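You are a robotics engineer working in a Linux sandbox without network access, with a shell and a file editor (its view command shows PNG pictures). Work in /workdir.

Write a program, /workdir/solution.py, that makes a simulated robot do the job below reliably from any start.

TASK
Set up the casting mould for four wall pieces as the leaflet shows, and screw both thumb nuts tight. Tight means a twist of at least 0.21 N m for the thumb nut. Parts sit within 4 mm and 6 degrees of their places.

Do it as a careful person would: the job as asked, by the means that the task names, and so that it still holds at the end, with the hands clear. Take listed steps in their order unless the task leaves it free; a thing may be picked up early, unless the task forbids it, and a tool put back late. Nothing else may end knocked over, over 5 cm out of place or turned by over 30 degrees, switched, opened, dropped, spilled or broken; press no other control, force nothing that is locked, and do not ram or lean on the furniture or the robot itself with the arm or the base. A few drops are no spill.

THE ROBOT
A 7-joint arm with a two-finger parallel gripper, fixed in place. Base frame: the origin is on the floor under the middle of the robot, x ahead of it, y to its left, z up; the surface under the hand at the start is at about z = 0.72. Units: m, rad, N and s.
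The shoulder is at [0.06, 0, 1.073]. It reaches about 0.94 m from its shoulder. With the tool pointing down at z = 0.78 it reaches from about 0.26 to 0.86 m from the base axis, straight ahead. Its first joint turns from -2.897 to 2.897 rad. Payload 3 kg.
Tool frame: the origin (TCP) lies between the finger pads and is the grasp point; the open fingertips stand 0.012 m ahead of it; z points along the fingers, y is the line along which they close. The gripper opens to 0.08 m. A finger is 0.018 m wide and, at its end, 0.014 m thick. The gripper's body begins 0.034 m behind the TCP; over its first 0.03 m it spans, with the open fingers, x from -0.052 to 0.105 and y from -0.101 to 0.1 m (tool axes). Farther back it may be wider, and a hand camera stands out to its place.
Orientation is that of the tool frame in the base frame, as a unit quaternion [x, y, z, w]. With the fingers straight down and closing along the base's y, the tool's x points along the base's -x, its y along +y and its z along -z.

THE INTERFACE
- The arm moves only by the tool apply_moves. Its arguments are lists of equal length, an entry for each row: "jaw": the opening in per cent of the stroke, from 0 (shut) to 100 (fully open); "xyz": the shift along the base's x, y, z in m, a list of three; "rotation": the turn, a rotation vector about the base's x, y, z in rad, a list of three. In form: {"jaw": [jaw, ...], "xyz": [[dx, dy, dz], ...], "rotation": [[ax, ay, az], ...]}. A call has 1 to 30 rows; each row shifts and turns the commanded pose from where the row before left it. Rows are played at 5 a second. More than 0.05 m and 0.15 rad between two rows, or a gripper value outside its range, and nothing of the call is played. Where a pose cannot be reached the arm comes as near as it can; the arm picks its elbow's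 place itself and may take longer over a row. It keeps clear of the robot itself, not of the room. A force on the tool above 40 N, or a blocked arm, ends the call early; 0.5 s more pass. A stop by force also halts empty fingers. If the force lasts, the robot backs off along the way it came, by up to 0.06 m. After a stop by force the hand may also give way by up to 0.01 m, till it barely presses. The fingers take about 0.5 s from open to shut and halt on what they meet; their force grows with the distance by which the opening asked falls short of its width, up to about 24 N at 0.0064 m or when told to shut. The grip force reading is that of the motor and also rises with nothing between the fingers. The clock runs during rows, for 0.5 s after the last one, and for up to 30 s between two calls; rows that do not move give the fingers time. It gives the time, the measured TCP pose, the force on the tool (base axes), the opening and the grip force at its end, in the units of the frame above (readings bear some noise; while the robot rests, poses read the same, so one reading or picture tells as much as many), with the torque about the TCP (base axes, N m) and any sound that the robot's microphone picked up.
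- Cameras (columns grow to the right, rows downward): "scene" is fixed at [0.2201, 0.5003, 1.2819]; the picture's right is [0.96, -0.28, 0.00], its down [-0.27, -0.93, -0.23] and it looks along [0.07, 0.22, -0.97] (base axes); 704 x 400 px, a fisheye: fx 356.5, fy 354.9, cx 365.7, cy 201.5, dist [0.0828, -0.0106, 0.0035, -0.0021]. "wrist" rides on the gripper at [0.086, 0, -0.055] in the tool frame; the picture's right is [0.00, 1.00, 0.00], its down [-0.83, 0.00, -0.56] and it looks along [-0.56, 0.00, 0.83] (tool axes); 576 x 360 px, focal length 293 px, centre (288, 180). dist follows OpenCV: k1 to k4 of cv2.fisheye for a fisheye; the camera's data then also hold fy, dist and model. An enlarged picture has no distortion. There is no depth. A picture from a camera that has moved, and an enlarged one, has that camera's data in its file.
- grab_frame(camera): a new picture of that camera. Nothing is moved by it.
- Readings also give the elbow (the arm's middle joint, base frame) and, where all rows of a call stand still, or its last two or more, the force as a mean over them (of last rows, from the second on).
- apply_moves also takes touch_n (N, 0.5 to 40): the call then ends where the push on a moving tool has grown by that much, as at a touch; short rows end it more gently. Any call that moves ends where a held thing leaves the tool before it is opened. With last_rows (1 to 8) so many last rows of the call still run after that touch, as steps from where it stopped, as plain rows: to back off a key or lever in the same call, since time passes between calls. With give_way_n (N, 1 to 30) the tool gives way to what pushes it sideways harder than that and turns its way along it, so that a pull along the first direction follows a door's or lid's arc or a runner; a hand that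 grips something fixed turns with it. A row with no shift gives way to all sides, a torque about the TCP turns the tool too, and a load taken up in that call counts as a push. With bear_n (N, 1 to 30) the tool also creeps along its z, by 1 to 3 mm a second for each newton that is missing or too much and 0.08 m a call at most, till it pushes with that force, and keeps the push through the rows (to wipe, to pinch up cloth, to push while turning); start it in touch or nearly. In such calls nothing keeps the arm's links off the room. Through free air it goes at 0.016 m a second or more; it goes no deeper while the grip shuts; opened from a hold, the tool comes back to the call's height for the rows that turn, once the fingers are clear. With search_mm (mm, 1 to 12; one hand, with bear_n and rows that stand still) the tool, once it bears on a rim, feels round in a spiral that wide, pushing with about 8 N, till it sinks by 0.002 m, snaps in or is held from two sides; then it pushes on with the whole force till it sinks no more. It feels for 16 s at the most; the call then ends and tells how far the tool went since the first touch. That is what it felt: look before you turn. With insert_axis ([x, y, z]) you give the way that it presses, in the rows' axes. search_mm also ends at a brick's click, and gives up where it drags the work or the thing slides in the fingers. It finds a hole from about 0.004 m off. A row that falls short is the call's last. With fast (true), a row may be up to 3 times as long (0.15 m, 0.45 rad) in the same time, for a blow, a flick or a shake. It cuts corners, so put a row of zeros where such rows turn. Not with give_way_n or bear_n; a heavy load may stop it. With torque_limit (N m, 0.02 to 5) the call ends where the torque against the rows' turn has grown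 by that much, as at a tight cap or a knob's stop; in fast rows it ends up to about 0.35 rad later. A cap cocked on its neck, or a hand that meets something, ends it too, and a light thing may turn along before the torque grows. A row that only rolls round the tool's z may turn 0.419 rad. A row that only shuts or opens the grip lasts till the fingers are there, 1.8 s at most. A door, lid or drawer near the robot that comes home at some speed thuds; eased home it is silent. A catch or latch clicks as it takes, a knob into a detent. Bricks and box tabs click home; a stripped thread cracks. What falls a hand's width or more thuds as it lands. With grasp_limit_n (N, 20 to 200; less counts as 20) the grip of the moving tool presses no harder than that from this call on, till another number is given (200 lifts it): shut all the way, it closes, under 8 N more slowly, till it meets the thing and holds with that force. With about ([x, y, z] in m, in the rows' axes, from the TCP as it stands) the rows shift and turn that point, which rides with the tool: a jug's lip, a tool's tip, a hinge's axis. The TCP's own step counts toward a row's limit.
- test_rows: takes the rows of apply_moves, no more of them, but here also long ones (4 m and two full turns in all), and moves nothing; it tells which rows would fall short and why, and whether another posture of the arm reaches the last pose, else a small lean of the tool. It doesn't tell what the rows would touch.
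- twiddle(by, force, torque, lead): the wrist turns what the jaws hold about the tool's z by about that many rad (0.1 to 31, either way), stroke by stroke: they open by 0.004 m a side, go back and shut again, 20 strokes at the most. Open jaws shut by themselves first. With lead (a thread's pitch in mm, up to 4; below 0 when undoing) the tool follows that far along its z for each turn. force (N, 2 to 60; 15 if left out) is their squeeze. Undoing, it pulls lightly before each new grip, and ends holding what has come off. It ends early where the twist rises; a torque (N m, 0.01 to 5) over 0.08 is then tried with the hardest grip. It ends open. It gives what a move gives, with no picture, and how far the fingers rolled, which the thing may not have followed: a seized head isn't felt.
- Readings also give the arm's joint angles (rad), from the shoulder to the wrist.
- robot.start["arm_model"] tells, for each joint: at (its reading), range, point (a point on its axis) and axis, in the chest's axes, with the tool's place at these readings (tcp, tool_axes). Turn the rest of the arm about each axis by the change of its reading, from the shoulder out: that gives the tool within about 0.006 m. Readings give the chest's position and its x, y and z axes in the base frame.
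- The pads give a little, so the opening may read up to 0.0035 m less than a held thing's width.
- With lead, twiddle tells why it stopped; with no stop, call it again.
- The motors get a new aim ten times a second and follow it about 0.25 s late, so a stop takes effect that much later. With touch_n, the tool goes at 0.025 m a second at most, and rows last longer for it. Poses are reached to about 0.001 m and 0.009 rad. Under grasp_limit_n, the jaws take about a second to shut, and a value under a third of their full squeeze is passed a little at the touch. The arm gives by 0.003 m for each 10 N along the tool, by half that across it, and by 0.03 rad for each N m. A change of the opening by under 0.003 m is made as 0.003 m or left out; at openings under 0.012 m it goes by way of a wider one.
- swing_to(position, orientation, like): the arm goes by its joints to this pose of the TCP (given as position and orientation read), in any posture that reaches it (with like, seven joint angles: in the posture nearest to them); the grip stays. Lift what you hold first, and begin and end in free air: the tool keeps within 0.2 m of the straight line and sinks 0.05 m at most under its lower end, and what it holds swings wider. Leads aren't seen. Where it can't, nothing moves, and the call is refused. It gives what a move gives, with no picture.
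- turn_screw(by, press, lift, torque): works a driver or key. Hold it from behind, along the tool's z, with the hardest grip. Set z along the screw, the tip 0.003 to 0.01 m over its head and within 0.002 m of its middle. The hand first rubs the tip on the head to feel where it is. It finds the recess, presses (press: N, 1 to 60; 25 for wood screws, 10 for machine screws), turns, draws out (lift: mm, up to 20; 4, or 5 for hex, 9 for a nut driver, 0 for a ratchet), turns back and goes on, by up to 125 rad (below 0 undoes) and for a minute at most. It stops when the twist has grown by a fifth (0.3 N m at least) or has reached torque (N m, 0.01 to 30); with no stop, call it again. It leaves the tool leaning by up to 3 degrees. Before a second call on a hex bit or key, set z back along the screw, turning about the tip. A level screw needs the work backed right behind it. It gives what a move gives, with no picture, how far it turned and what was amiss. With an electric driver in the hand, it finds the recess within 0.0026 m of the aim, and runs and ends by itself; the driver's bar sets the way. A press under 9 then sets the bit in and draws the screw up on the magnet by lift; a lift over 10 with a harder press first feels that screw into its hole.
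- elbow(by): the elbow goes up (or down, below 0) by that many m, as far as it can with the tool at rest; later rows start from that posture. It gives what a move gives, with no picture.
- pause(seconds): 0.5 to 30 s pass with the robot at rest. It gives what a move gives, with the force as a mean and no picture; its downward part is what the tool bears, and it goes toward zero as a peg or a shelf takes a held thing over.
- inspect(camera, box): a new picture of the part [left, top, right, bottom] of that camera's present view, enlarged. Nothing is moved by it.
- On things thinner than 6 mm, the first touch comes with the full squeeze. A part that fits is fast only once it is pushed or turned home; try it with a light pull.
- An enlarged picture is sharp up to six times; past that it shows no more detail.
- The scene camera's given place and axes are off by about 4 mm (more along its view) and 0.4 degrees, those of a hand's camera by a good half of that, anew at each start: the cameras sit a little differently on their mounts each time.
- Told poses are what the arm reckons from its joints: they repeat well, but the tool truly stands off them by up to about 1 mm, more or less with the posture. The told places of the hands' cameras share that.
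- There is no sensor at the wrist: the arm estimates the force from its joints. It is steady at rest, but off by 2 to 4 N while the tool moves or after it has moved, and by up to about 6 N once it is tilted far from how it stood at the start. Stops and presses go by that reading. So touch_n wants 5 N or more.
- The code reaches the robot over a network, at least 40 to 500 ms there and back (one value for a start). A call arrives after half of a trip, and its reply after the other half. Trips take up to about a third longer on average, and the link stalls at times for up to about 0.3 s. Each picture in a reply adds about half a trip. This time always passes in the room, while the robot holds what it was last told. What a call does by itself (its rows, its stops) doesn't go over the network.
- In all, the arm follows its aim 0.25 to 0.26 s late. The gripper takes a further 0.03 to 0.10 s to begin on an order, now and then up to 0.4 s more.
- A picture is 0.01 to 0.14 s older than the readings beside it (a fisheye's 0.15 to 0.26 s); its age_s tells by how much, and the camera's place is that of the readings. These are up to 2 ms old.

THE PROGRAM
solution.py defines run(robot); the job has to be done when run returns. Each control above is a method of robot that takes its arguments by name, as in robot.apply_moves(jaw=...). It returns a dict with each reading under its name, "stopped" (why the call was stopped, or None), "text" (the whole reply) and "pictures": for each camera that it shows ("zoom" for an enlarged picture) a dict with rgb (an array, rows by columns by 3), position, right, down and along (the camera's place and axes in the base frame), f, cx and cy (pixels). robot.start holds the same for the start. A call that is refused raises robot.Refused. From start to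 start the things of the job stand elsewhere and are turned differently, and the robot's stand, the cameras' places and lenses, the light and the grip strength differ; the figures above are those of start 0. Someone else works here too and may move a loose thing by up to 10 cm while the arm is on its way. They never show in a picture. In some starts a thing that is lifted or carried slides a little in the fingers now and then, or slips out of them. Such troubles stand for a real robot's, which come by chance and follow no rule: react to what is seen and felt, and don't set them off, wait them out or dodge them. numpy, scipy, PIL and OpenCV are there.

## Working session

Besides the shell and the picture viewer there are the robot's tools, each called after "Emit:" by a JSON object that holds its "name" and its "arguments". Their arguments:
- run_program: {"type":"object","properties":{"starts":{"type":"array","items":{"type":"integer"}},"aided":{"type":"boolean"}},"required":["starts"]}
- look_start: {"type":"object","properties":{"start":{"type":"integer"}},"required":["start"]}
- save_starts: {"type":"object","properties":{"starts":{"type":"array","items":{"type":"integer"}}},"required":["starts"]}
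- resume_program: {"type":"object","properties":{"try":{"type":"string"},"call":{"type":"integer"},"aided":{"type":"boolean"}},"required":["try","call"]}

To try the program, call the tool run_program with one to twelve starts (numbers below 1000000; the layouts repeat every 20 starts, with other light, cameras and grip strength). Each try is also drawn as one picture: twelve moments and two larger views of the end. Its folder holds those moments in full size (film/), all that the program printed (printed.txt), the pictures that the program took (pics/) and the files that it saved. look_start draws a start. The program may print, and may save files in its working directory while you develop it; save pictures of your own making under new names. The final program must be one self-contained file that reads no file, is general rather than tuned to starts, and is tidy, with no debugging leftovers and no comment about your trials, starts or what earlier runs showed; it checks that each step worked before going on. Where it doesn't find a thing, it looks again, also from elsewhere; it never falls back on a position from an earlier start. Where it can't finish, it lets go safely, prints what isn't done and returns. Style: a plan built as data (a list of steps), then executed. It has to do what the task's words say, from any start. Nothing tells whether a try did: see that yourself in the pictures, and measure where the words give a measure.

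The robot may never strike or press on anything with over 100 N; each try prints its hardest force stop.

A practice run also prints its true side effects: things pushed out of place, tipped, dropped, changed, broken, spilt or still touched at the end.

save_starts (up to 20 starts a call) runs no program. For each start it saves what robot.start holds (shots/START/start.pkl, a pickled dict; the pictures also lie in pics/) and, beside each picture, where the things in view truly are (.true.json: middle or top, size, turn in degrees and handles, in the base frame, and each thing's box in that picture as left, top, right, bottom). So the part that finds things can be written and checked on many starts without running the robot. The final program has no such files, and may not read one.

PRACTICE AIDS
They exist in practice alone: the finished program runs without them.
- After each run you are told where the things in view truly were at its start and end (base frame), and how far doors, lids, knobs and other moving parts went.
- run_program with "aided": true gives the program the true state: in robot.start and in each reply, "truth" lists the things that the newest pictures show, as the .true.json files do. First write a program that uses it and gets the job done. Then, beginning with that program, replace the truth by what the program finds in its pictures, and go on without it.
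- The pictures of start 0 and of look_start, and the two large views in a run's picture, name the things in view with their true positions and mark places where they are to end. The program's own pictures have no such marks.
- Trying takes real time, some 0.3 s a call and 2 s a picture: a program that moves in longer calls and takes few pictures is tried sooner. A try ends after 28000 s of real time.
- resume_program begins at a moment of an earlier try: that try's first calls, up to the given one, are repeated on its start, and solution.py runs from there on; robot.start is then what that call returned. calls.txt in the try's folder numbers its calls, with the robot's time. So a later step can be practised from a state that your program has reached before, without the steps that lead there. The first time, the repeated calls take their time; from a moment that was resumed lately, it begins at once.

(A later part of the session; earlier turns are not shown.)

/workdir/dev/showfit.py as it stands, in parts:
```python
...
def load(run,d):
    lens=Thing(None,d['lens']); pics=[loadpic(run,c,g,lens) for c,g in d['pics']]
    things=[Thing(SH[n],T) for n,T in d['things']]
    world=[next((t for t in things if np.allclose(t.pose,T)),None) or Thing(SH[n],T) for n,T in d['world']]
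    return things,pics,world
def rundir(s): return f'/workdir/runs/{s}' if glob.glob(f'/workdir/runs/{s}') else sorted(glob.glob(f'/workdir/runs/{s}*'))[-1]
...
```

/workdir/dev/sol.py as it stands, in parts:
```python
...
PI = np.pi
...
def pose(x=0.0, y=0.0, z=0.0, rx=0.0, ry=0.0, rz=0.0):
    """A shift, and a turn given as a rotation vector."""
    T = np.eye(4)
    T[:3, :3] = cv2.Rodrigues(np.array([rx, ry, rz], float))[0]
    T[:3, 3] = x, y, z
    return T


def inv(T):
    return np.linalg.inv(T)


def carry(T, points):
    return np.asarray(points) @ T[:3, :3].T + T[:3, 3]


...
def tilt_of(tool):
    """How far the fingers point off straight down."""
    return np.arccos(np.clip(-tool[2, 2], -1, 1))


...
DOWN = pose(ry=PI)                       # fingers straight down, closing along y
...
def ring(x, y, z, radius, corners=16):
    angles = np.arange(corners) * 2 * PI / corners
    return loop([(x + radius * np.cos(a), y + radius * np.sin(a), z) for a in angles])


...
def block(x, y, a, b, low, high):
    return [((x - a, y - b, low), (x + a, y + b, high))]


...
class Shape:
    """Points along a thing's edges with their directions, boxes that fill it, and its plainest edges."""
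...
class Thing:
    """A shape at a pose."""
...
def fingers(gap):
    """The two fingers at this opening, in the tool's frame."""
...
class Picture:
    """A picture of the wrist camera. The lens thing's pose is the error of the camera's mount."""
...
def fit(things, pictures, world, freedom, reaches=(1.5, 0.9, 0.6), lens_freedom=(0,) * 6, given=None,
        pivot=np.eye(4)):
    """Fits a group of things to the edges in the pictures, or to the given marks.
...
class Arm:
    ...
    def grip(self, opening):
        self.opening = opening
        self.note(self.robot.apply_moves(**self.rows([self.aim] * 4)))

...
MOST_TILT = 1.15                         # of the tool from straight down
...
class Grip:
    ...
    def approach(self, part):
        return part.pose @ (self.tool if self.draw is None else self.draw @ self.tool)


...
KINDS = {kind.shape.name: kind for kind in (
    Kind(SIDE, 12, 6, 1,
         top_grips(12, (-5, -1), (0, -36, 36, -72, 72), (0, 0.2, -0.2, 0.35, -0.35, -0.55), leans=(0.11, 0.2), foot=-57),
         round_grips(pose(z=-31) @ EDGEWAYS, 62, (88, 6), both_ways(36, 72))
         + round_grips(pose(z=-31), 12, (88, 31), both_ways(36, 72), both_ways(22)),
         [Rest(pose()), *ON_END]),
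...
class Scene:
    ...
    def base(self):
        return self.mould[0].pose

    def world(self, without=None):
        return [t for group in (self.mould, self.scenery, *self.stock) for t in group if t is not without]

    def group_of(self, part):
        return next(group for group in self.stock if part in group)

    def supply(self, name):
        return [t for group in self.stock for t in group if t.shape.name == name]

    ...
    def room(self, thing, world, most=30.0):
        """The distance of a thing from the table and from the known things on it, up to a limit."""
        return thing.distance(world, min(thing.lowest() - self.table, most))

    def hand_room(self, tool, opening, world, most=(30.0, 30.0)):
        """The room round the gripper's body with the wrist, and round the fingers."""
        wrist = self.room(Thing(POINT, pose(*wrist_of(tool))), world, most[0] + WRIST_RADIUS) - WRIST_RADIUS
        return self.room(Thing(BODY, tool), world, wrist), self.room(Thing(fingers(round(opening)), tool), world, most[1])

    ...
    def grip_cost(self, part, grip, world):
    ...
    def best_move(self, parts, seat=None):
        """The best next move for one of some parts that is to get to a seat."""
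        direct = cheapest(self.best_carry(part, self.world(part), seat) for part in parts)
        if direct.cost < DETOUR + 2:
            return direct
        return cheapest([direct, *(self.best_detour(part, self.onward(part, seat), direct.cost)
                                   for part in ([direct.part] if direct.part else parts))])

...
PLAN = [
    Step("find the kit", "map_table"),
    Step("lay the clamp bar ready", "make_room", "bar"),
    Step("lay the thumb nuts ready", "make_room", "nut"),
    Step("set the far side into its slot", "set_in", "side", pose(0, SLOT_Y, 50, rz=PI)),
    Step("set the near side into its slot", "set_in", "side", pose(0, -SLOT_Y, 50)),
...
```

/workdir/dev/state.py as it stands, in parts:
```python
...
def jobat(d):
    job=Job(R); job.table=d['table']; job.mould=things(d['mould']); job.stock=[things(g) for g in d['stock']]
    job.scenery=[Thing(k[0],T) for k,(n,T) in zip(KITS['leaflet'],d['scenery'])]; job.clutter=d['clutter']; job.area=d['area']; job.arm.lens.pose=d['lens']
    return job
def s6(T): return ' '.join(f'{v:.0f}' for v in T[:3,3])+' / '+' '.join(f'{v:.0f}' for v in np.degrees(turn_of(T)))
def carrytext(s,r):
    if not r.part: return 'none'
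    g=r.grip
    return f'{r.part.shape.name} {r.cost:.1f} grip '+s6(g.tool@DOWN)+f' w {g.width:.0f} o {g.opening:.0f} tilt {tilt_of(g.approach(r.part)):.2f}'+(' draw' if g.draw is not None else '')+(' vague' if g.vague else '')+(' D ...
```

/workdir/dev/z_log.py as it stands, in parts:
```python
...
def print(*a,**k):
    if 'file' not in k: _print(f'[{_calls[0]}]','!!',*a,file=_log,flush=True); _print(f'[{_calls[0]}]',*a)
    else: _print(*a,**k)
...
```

View /tmp/s2.png

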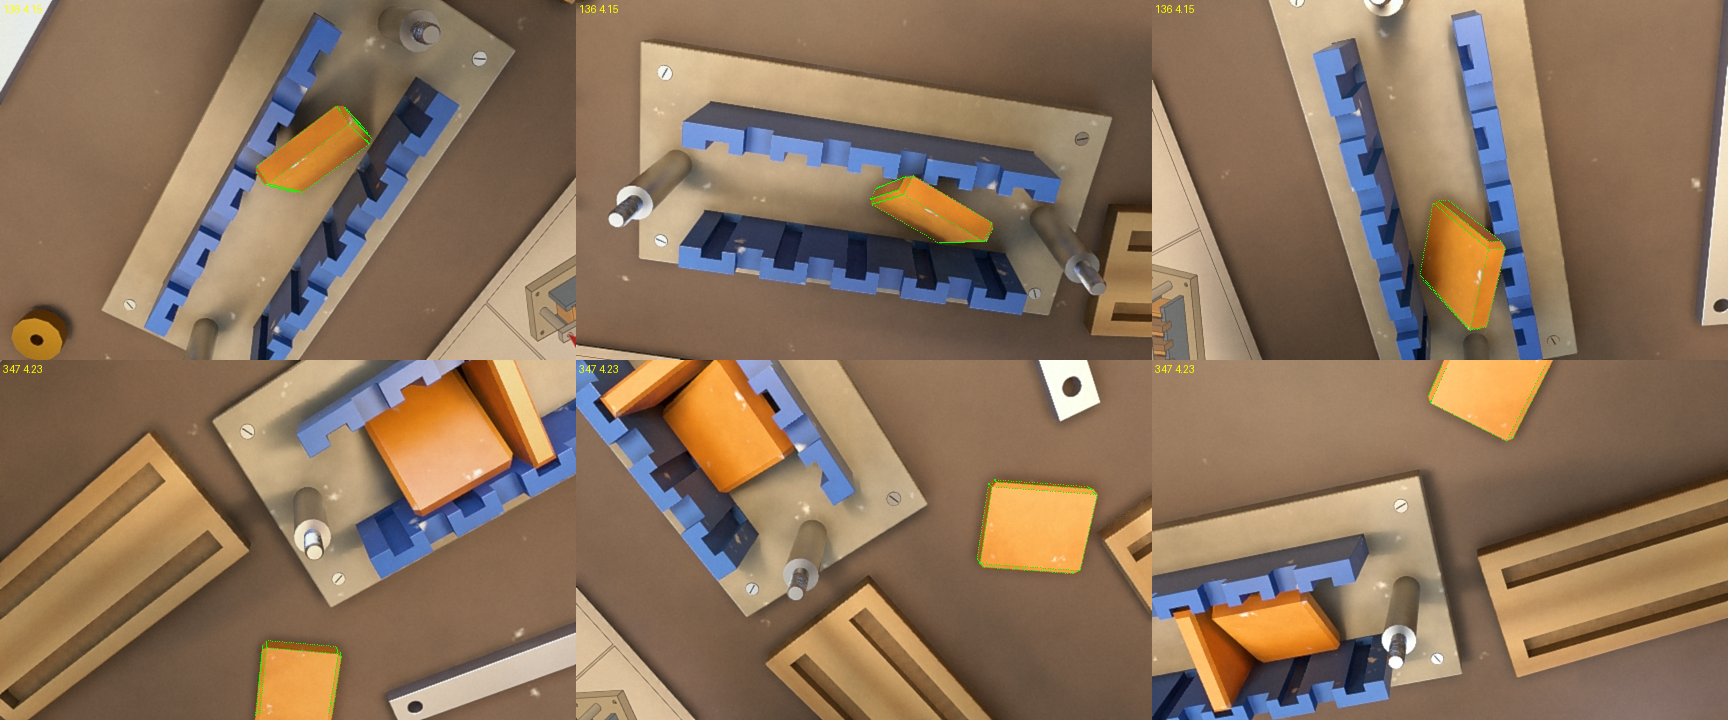

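```bash
cd /workdir/dev; cat > t_nut.py <<'EOF'
from state import *
import os
if not os.path.exists('/tmp/nutpics.pkl'):
    out=[]
    for run in sorted(glob.glob('/workdir/runs/01[3467]_*')+glob.glob('/workdir/runs/020*')):
        D=pickle.load(open(run+'/fits.pkl','rb')); last=None; used=set()
        L=open(run+'/log.txt').read()
        for d in D:
            if d['things'][0][0]!='nut': continue
            if d['who']=='pinpoint': last=d; continue
            if d['who']=='feel' and last is not None and last['things'][0][1][2,2]>0.9:
                th,pics,w=load(run,d); th0,pics0,w0=load(run,last); last=None
                if tilt_of(pics[0].tool)<0.05 and tilt_of(pics0[0].tool)<0.05: out.append((run[-11:],d['call'],[(p.rgb.astype(np.uint8),p.f,p.centre,p.told,p.fingers.pose,g) for p,(c,g) in zip(pics,d['pics'])],d['lens'],th[0].pose))
    pickle.dump(out,open('/tmp/nutpics.pkl','wb'))
def mk(t,lens):
    p=Picture.__new__(Picture); p.rgb=t[0].astype(np.float32); p.size=np.array(p.rgb.shape[1::-1]); p.f,p.centre,p.told=t[1:4]; p.tool=t[4]; p.fingers=Thing(fingers(round(t[5])),t[4]); p.lens=Thing(None,lens); return p
data=[(n,c,[mk(t,lens) for t in P],T) for n,c,P,lens,T in pickle.load(open('/tmp/nutpics.pkl','rb'))]
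def nut(R=16.05,h=12,r=4.3,bottom=True,hole=True):
    rim=np.array(ring(0,0,0,R,12)+(ring(0,0,-h,R,12) if bottom else []))
    edges=list(carry(pose(rz=PI/12),rim))+(ring(0,0,0,r,20) if hole else [])
    k=R/16.05
    boxes=[b for a,c in((15.5,4.1),(11.3,11.3),(4.1,15.5)) for b in block(0,0,a*k,c*k,-h,0)]
    return Shape('nut',edges,boxes,1.5)
def trial(sh,freedom=(3,1,3,0.005,0.08,0.01),show=False):
    R=[]
    for n,c,pics,T in data:
        t=Thing(sh,T); tool=pics[0].tool; s=fit([t],pics,[t],freedom,pivot=inv(T)@tool)
        o=inv(tool)@t.pose; R.append([*o[:3,3],np.degrees(np.arcsin(o[0,2])),s])
    R=np.array(R)
    if show: print(R[:,[0,2,3]].T.round(1))
    return f'med {np.median(R,0)} mad {1.48*np.median(abs(R-np.median(R,0)),0)}'
if __name__=='__main__':
    print(len(data)); print(trial(nut(),show=True))
    for k in (dict(h=11.5),dict(h=11),dict(R=15.9),dict(R=15.75),dict(R=15.9,h=11.5),dict(bottom=False),dict(hole=False),dict(r=4.5),dict(r=4.1)): print(k,trial(nut(**k)))
EOF
python t_nut.py
```

```text
45
[[-2.4 -2.1 -0.4 -2.6 -1.6 -1.2 -2.5 -0.7 -2.  -2.2 -3.  -2.  -1.1 -1.6 -2.5 -1.  -2.  -1.2 -1.9 -1.3 -2.3 -0.8 -1.6 -2.  -1.8 -2.5 -2.2 -2.2 -2.7 -2.5 -2.4 -1.8 -2.3 -3.4 -1.
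  -1.7 -1.9 -0.2 -0.9 -0.6 -2.6 -1.8 -0.6 -1.7 -1.6]
 [ 0.2 -0.7 -0.1 -1.  -0.9 -0.4  4.5 -0.7 -0.2 -0.  -1.1 -0.5 -1.  -1.1 -1.   0.   0.1 -0.8 -0.9 -0.6  0.6 -1.9 -0.8 -0.1 -1.3  0.1 -0.6 -1.2 -0.8 -0.3 -0.7  0.4 -1.3 -0.4 -0.4
  -0.9 -0.2 -1.9 -0.3 -1.4 -0.1 -1.2 -1.6 -1.2 -1.6]
 [ 0.7  1.4  0.9  0.2  1.   0.9  1.2  0.8  1.2  0.7  1.   1.5  0.7  0.4  0.8  1.   1.   0.9  0.9  0.3  0.9  1.   0.3  1.2  1.   1.1  1.   1.   1.3  1.1  1.   0.8 -0.1 -0.7  1.7
   0.9  0.7  0.   1.2  0.2  0.6  1.   0.5  0.6  0.1]]
med [-1.89  0.1  -0.7   0.91  0.96] mad [0.8  0.26 0.67 0.3  0.03]
{'h': 11.5} med [-1.13  0.08 -1.17  0.49  0.98] mad [0.71 0.27 0.67 0.27 0.02]
{'h': 11} med [-0.18  0.06 -1.81 -0.07  0.98] mad [0.58 0.24 0.59 0.25 0.01]
{'R': 15.9} med [-1.25  0.1  -1.1   0.98  0.95] mad [0.7  0.26 0.7  0.29 0.04]
{'R': 15.75} med [-0.65  0.06 -1.46  1.08  0.94] mad [0.64 0.23 0.7  0.32 0.04]
{'R': 15.9, 'h': 11.5} med [-0.57  0.07 -1.54  0.58  0.98] mad [0.62 0.26 0.64 0.28 0.02]
{'bottom': False} med [ 0.08  0.06 -1.82 -0.13  0.99] mad [0.58 0.24 0.64 0.27 0.01]
{'hole': False} med [-1.97  0.08 -0.64  0.93  0.95] mad [0.81 0.24 0.63 0.29 0.03]
{'r': 4.5} med [-2.04  0.1  -0.58  0.92  0.97] mad [0.87 0.24 0.66 0.28 0.02]
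{'r': 4.1} med [-1.86  0.08 -0.75  0.93  0.96] mad [0.82 0.24 0.63 0.29 0.02]
```

```bash
cd /workdir; grep -h -B3 'left the tool' runs/020*/log.txt | sed 's/ F \[[^]]*\]//' | cut -c1-150; grep -h '^\[319\]\|^\[32[0-9]\]' runs/020_start18/log.txt | grep 'checked\|feel plate T' | cut -c1-200; cd dev; cat > t_dbg.py <<'EOF'
from state import *
import time
def planstate(name,call): return jobat([h for h in pickle.load(open(rundir(name)+'/hunts.pkl','rb')) if h['kind']=='plan' and h['call']>=call][0])
if __name__=='__main__':
    job=planstate(sys.argv[1],int(sys.argv[2])); name=sys.argv[3]
    seat=job.base@[s for s in PLAN if s.part==name and s.seat is not None][0].seat
    for part in job.supply(name):
        if len(job.group_of(part))>1: continue
        print('part',s6(inv(job.base)@part.pose),'room',job.room(part,job.world(part)))
        kind=KINDS[name]; w=job.world(part); n=0; ok=[]
        for g in kind.grips+kind.other_grips:
            tool=g.approach(part)
            if tilt_of(tool)<MOST_TILT:
                n+=1; ok.append((job.grip_cost(part,g,w),-min(job.hand_room(tool,g.opening,w+[part])),g))
        ok.sort(key=lambda o:o[:2]); print(n,'grips,',sum(o[0]<np.inf for o in ok),'feasible')
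        for c,r,g in ok[:4]: print('  ',round(c,1),s6(g.tool@DOWN),g.width,g.opening,f'tilt {tilt_of(g.approach(part)):.2f}',np.round(job.hand_room(g.approach(part),g.opening,w+[part]),1))
        _bs=job.best_spot
        def bs(part,grip,rest,drop,onward):
            r=_bs(part,grip,rest,drop,onward); print('   spot',s6(grip.tool@DOWN),'rest',s6(rest.turn),round(drop),round(r[0],1)); return r
        job.best_spot=bs; t=time.time(); print(carrytext(job,job.best_move([part],seat)),time.time()-t)
EOF
python t_dbg.py 020_start18 137 plate
```

```text
[317]     apply_moves 7 {'touch_n': 10} t511.1 [0.642, -0.2446, 0.7351] gap 0.0427 q1 -0.237 
[318]     apply_moves 3  t512.5 [0.6425, -0.2447, 0.735] gap 0.0294 q1 -0.237 
[319]     apply_moves 6  t514.3 [0.6424, -0.2447, 0.7602] gap 0.0294 q1 -0.23 
[320]     apply_moves 22  t517.1 [0.6209, -0.1389, 0.9105] gap 0.0 q1 -0.084 heard: thud | stopped in row 11: the held thing left the tool; the comman
--
[123]     apply_moves 7 {'touch_n': 10} t191.2 [0.1022, 0.4593, 0.7812] gap 0.0218 q1 1.632 
[124]     apply_moves 3  t192.5 [0.1022, 0.4593, 0.7812] gap 0.0088 q1 1.632 
[125]     apply_moves 6  t194.2 [0.1025, 0.4593, 0.8065] gap 0.0088 q1 1.651 
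[126]     apply_moves 19  t197.9 [0.3744, 0.4326, 0.9008] gap 0.0 q1 1.358 stopped in row 16: the held thing left the tool; the commanded pose is now 
--
[334]     apply_moves 7 {'touch_n': 10} t563.7 [0.1197, 0.5673, 0.7684] gap 0.022 q1 1.171 
[335]     apply_moves 3  t565.0 [0.1197, 0.5672, 0.7683] gap 0.0092 q1 1.171 
[336]     apply_moves 6  t566.8 [0.1192, 0.5674, 0.7935] gap 0.0086 q1 1.155 
[337]     apply_moves 23  t570.2 [0.2717, 0.51, 0.9104] gap 0.0 q1 0.768 heard: thud | stopped in row 15: the held thing left the tool; the commanded 
[319]   checked plate 5.03 from -36.2 -0.8 130.2 / -0.3 -0.1 90.0 grip 0.2 -0.5 0.8 / 17.7 0.2 -179.1 w 10 open 16 tilt 0.20 DETOUR -276.4 -83.6 30.2 / -0.3 0.0 0.0 (5.1s)
[322]   feel plate True grip -0.2 -0.4 0.1 / -26.6 -0.2 178.0 (1.3s)
[328]   checked plate 1.89 from -276.4 -83.6 30.2 / -0.3 0.0 0.0 grip 0.0 0.0 -3.0 / 18.0 -0.0 179.1 w 10 open 22 tilt 0.20 (1.5s)
part -55 7 29 / 4 -92 -39 room 0.3611835751626131
2752 grips, 0 feasible
   inf 19 12 -25 / 30 110 110 50 56 tilt 0.56 [17.3 -1. ]
   inf 19 12 -25 / -88 24 -24 50 56 tilt 0.56 [17.3 -1. ]
   inf 12 7 -25 / 52 91 91 50 56 tilt 0.04 [ 0.6 -1.1]
   inf 12 7 -25 / -81 47 -47 50 56 tilt 0.04 [ 0.6 -1.1]
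none 6.218261241912842
```

```bash
cd /workdir && ls && wc -l src/*.py && cat src/a_geometry.py
```

```text
dev
pics
runs
shots
solution.py
src
src_017
start0
  343 src/a_geometry.py
  361 src/b_vision.py
  141 src/c_arm.py
  127 src/d_grips.py
  203 src/e_scene.py
  269 src/f_scout.py
  366 src/g_job.py
 1810 total
"""Sets up the casting mould: two sides, five plates, four cages, the clamp bar and two thumb nuts.

Every thing is found by fitting a wire model of it to pictures of the wrist camera. The job is the
list PLAN; each of its steps is checked in a picture before the next one begins.
Lengths are in mm, angles in rad, and poses are 4 x 4 matrices in the robot's base frame.
"""
import bisect
import contextlib
import copy
import functools
import itertools
from dataclasses import dataclass, replace

import cv2
import numpy as np
from scipy import fft
from scipy.ndimage import gaussian_filter1d
from scipy.spatial.transform import Rotation

PI = np.pi


# ---------------------------------------------------------------- poses

def pose(x=0.0, y=0.0, z=0.0, rx=0.0, ry=0.0, rz=0.0):
    """A shift, and a turn given as a rotation vector."""
    T = np.eye(4)
    T[:3, :3] = cv2.Rodrigues(np.array([rx, ry, rz], float))[0]
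    T[:3, 3] = x, y, z
    return T


def inv(T):
    return np.linalg.inv(T)


def carry(T, points):
    return np.asarray(points) @ T[:3, :3].T + T[:3, 3]


def turn_of(T):
    return Rotation.from_matrix(T[:3, :3]).as_rotvec()


def yaw_of(T):
    return np.arctan2(T[1, 0] - T[0, 1], T[0, 0] + T[1, 1])


def wrap(angle, period=2 * PI):
    return (angle + period / 2) % period - period / 2


def raised(T, height):
    return pose(z=height) @ T


def norm(v):
    return np.linalg.norm(v, axis=-1)


def tilt_of(tool):
    """How far the fingers point off straight down."""
    return np.arccos(np.clip(-tool[2, 2], -1, 1))


def frame_along(origin, direction):
    """A pose whose x points along the direction."""
    turn = Rotation.align_vectors([direction], [[1, 0, 0]])[0]
    return pose(*origin, *turn.as_rotvec())


def near(a, b, distance, angle):
    return norm((a - b)[:3, 3]) < distance and norm(turn_of(inv(a) @ b)) < angle


DOWN = pose(ry=PI)                       # fingers straight down, closing along y
CAMERA_PITCH = 0.597
MOUNT = pose(85.7, 0, -55, ry=-CAMERA_PITCH) @ pose(rz=PI / 2)


def tool_pose(point, yaw, tilt=0.0):
    """The tool at a point; with a tilt its fingers point out along the yaw, away from the camera."""
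    return pose(*point, rz=yaw) @ pose(ry=-tilt) @ DOWN


# ---------------------------------------------------------------- wire models

def loop(points):
    return list(zip(points, points[1:] + points[:1]))


def rectangle(x, y, z, a, b):
    return loop([(x - a, y - b, z), (x + a, y - b, z), (x + a, y + b, z), (x - a, y + b, z)])


def ring(x, y, z, radius, corners=16):
    angles = np.arange(corners) * 2 * PI / corners
    return loop([(x + radius * np.cos(a), y + radius * np.sin(a), z) for a in angles])


def uprights(x, y, a, b, low, high):
    return [((x + i, y + j, low), (x + i, y + j, high)) for i in (-a, a) for j in (-b, b)]


def frame(x, y, a, b, low, high):
    return rectangle(x, y, low, a, b) + rectangle(x, y, high, a, b) + uprights(x, y, a, b, low, high)


def block(x, y, a, b, low, high):
    return [((x - a, y - b, low), (x + a, y + b, high))]


def comb(a, gaps, gap, y, b, low, high):
    """The blocks that are left of a strip from -a to a when gaps are cut across it."""
    ends = [-a, *(x + s * gap for x in gaps for s in (-1, 1)), a]
    return [((left, y - b, low), (right, y + b, high)) for left, right in zip(ends[::2], ends[1::2])]


class Shape:
    """Points along a thing's edges with their directions, boxes that fill it, and its plainest edges."""

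    def __init__(self, name, edges, boxes, spacing=2.0, plain=()):
        edges = np.array(edges, float)
        span = edges[:, 1] - edges[:, 0]
        counts = np.maximum(1, np.round(norm(span) / spacing)).astype(int)
        edge = np.repeat(np.arange(len(edges)), counts)
        share = np.concatenate([(np.arange(n) + 0.5) / n for n in counts])
        self.name = name
        self.plain = np.array(plain, float)
        self.points = edges[edge, 0] + span[edge] * share[:, None]
        self.tangents = (span / norm(span)[:, None])[edge]
        self.boxes = np.array(boxes, float)
        self.corners = np.array([c for box in self.boxes for c in itertools.product(*box.T)])
        self.probes = np.concatenate([self.corners, self.boxes.mean(1), self.points[::max(1, round(8 / spacing))]])
        self.radius = norm(self.corners).max()


BASE_HEIGHT, SLOT_Y, STUD_X, STUD_TIP = 20.0, 31.0, 104.0, 85.0


def base_shape():
    """Origin in the middle of its top; x along the slots."""
    edges = frame(0, 0, 125, 62, -BASE_HEIGHT, 0)
    boxes = block(0, 0, 125, 62, -BASE_HEIGHT, -12) + block(0, 0, 125, 24.8, -12, 0)
    for s in (-1, 1):
        edges += rectangle(0, s * SLOT_Y, 0, 88.2, 6.2) + rectangle(0, s * SLOT_Y, -12, 88.2, 6.2)
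        edges += ring(s * STUD_X, 0, 64, 8) + ring(s * STUD_X, 0, STUD_TIP, 3.1, 12)
        edges += ring(s * 112, 48, 0.2, 3.7, 12) + ring(s * 112, -48, 0.2, 3.7, 12)
        boxes += block(0, s * 49.6, 125, 12.4, -12, 0) + block(s * 106.6, 0, 18.4, 62, -12, 0)
        boxes += block(s * STUD_X, 0, 7, 7, 0, 64) + block(s * STUD_X, 0, 3.5, 3.5, 64, STUD_TIP)
    return Shape("base", edges, boxes)


def side_shape():
    """Like every part, it has its origin in the middle of its top and is gripped along y.

    The grooves face +y.
    """
    edges = uprights(0, 0, 88, 6, -60, 0) + rectangle(0, 0, -61, 88, 6)
    boxes = block(0, -2.5, 88, 3.5, -62, -8) + block(0, 0, 88, 6, -62, -50)
    for x in range(-72, 73, 36):
        left, right = (-88 if x == -72 else x - 11.75), (88 if x == 72 else x + 11.75)
        outline = [(left, -6), (right, -6), (right, 6), (x + 5.2, 6), (x + 5.2, 1),
                   (x - 5.2, 1), (x - 5.2, 6), (left, 6)]
        edges += loop([(u, v, 0) for u, v in outline]) + rectangle(x, 3.5, -50, 5.2, 2.5)
        edges += [((u, 6, 0), (u, 6, -50)) for u in (x - 5.2, x + 5.2)]
        boxes += [((left, -6, -8), (right, 1, 0)), ((left, 1, -50), (x - 5.2, 6, 0)),
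                  ((x + 5.2, 1, -50), (right, 6, 0))]
    for x in range(-54, 55, 36):
        edges += rectangle(x, 0, -8, 6.25, 6) + uprights(x, 0, 6.25, 6, -8, 0)
        boxes += block(x, 0, 12.8, 6, -50, -8)
    teeth = [((x - 11.75, -6, 0), (x + 11.75, -6, 0)) for x in (-36, 0, 36)]
    return Shape("side", edges, boxes, plain=frame(0, 0, 88, 6, -61, 0) + teeth)


def plate_shape():
    edges = rectangle(0, 0, 0, 26.9, 3.5) + frame(0, 0, 29.4, 5, -47.5, -2.5)
    edges += rectangle(0, 0, -50, 26.9, 3.5)
    boxes = block(0, 0, 29.4, 5, -47.5, -2.5) + block(0, 0, 26.9, 3.5, -50, 0)
    return Shape("plate", edges, boxes, 1.5, [edges[0], edges[8], ((29.4, 5, -47.5), (29.4, 5, -2.5))])


def cage_shape():
    """A bar with a lug under it, which carries the mesh."""
    edges = frame(0, 0, 42, 6, -19, 0) + rectangle(0, 0, -22, 42, 4.5)[1::2] + rectangle(0, 0, -26.5, 21, 4)[::2]
    edges += [((x, 0, -28), (x, 0, -57)) for x in (-16, 16)] + [((-19, 0, -55), (19, 0, -55))]
    boxes = block(0, 0, 42, 6, -19, 0) + block(0, 0, 42, 4.5, -22, -19) + block(0, 0, 23, 4, -26.5, -22)
    return Shape("cage", edges, boxes + block(0, 0, 19, 0.2, -59, -26.5), 1.5, [edges[0], edges[4]])


def bar_shape():
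    edges = frame(0, 0, 118, 11, -12, 0) + ring(STUD_X, 0, 0, 4.9, 24) + ring(-STUD_X, 0, 0, 4.9, 24)
    return Shape("bar", edges, block(0, 0, 118, 11, -12, 0), plain=edges[:1])


def nut_shape():
    """A wheel with twelve flats, two of which face along y, and a collar under it."""
    rim = np.array(ring(0, 0, 0, 16.05, 12) + ring(0, 0, -12, 16.05, 12))
    edges = list(carry(pose(rz=PI / 12), rim)) + ring(0, 0, 0, 4.3, 20)
    edges += ring(0, 0, -16, 8, 24) + ring(0, 0, -16, 4.3, 20)
    boxes = [b for a, c in ((15.5, 4.1), (11.3, 11.3), (4.1, 15.5)) for b in block(0, 0, a, c, -12, 0)]
    return Shape("nut", edges, boxes + block(0, 0, 5.6, 5.6, -16, -12), 1.5)


def tray_shape(name, a, b, height, slots, gap, length):
    """A block with slots along y. Like every holder, it has its origin in the middle of its foot."""
    edges = frame(0, 0, a, b, 0, height) + [e for x in slots for e in rectangle(x, 0, height, gap, length)]
    boxes = block(0, 0, a, b, 0, 5) + comb(a, slots, gap, 0, b, 0, height)
    for s in (-1, 1):
        boxes += block(0, s * (b + length) / 2, a, (b - length) / 2, 0, height)
    return Shape(name, edges, boxes)


def rack_shape(notches):
    edges, boxes = rectangle(0, 0, 0, 95, 37) + rectangle(0, 0, 5, 95, 26), block(0, 0, 95, 37, 0, 5)
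    for y in (-31, 31):
        teeth = comb(95, notches, 6.6, y, 5, 0, 52)
        edges += uprights(0, y, 95, 5, 5, 52)
        edges += [e for (left, *_), (right, *_) in teeth
                  for e in rectangle((left + right) / 2, y, 52, (right - left) / 2, 5)]
        boxes += teeth + block(0, y, 95, 5, 0, 46)
    return Shape("cage holder", edges, boxes)


BASE, SIDE, PLATE, CAGE, BAR, NUT = (make() for make in (
    base_shape, side_shape, plate_shape, cage_shape, bar_shape, nut_shape))
ACROSS = pose(rz=PI / 2)
PLATE_SLOTS, CAGE_NOTCHES = (-88, -44, 0, 44, 88), (-72, -24, 24, 72)

# What stands on the table at the start: each kit is a list of shapes and their poses in it.
KITS = {
    "base": [(BASE, pose(z=BASE_HEIGHT))],
    "side": [(tray_shape("side holder", 42, 100, 15, (-24, 24), 6.6, 89.3), ACROSS),
             (SIDE, pose(0, -24, 67)), (SIDE, pose(0, 24, 67, rz=PI))],
    "plate": [(tray_shape("plate holder", 105, 38, 14.5, PLATE_SLOTS, 5.6, 30.2), pose())]
    + [(PLATE, pose(x, 0, 55) @ ACROSS) for x in PLATE_SLOTS],
    "cage": [(rack_shape(CAGE_NOTCHES), pose())] + [(CAGE, pose(x, 0, 68) @ ACROSS) for x in CAGE_NOTCHES],
    "bar": [(BAR, pose(z=12))],
    "nut": [(NUT, pose(z=16))],
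    "leaflet": [(Shape("leaflet", [((-210, 0, 1), (210, 0, 1))], block(0, 1, 210, 1, 0, 1), 4), pose()),
                (Shape("leaflet", [((x, 0, 0), (x, 0, 297)) for x in (-210, 210)],
                       block(0, 25, 210, 25, 0, 297), 4), pose(rx=-0.47))],
}


class Thing:
    """A shape at a pose."""

    def __init__(self, shape, at):
        self.shape, self.pose = shape, at

    def __setattr__(self, name, value):
        super().__setattr__(name, value)
        for derived in ("back", "probes", "extent"):
            self.__dict__.pop(derived, None)

    def back(self):
        return inv(self.pose)

    def probes(self):
        return carry(self.pose, self.shape.probes)

    def extent(self):
        return np.array([self.probes.min(0), self.probes.max(0)])

    def points(self):
        return carry(self.pose, self.shape.points)

    def lowest(self):
        return carry(self.pose, self.shape.corners)[:, 2].min()

    def middle(self):
        return carry(self.pose, (self.shape.corners.min(0) + self.shape.corners.max(0)) / 2)

    def hides(self, points, eye):
        """Which of the points this thing hides from the eye."""
        start = carry(self.back, points)[:, None]
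        ray = carry(self.back, eye) - start + 1e-9
        a = (self.shape.boxes[:, 0] + 0.2 - start) / ray
        b = (self.shape.boxes[:, 1] - 0.2 - start) / ray
        enter, leave = np.minimum(a, b).max(-1), np.maximum(a, b).min(-1)
        return ((leave > np.maximum(enter, 0)) & (enter < 1)).any(1)

    def distances(self, points):
        """How far each point is from this thing; below zero inside it."""
        points, (low, high) = carry(self.back, points).T[:, None], self.shape.boxes.transpose(1, 2, 0)[..., None]
        gap = np.maximum(low - points, points - high)
        return (np.sqrt((np.maximum(gap, 0) ** 2).sum(0)) + np.minimum(gap.max(0), 0)).min(0)

    def distance(self, others, most):
        """How far the nearest of some other things is, up to a limit."""
        extents = np.array([other.extent for other in others]).reshape(-1, 2, 3)
        apart = np.maximum(extents[:, 0] - self.extent[1], self.extent[0] - extents[:, 1]).max(1)
        for k in np.argsort(apart):
            if apart[k] >= most:
                break
            most = min(most, self.distances(others[k].probes).min(), others[k].distances(self.probes).min())
        return most


def kit(name, at=np.eye(4)):
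    return [Thing(shape, at @ place) for shape, place in KITS[name]]


def edges_of(things):
    return (np.concatenate([t.points() for t in things]),
            np.concatenate([t.shape.tangents @ t.pose[:3, :3].T for t in things]))


def shift(things, motion):
    for thing in things:
        thing.pose = motion @ thing.pose


@functools.lru_cache(maxsize=None)
def fingers(gap):
    """The two fingers at this opening, in the tool's frame."""
    boxes = []
    for s in (-1, 1):
        for low, high, thick in ((-6, 12, 14), (-14, -6, 18.5), (-24, -14, 23), (-40, -24, 27)):
            boxes += block(0, s * (gap + thick) / 2, 9 if low == -6 else 10.5, thick / 2, low, high)
    return Shape("fingers", [e for s in (-1, 1) for e in frame(0, s * (gap / 2 + 7), 9, 7, -6, 12)], boxes, 9)


def body_shape():
    """The gripper's body, the camera and the wrist, in the tool's frame."""
    parts = [(0, 0, 22, 103, -70, -34), (0, 0, 33, 104, -105, -70), (26.5, 0, 80, 16, -115, -44),
             (0, 0, 62, 62, -260, -105)]
    return Shape("body", [e for p in parts[:3] for e in frame(*p)], [b for p in parts for b in block(*p)], 15)


BODY = body_shape()
POINT, WRIST_RADIUS = Shape("point", [((0, 0, 0), (0, 0, 1))], block(0, 0, 0, 0, 0, 1)), 75


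def visible(points, eye, things):
    seen = np.ones(len(points), bool)
    for thing in things:
        seen[seen] = ~thing.hides(points[seen], eye)
    return seen
```

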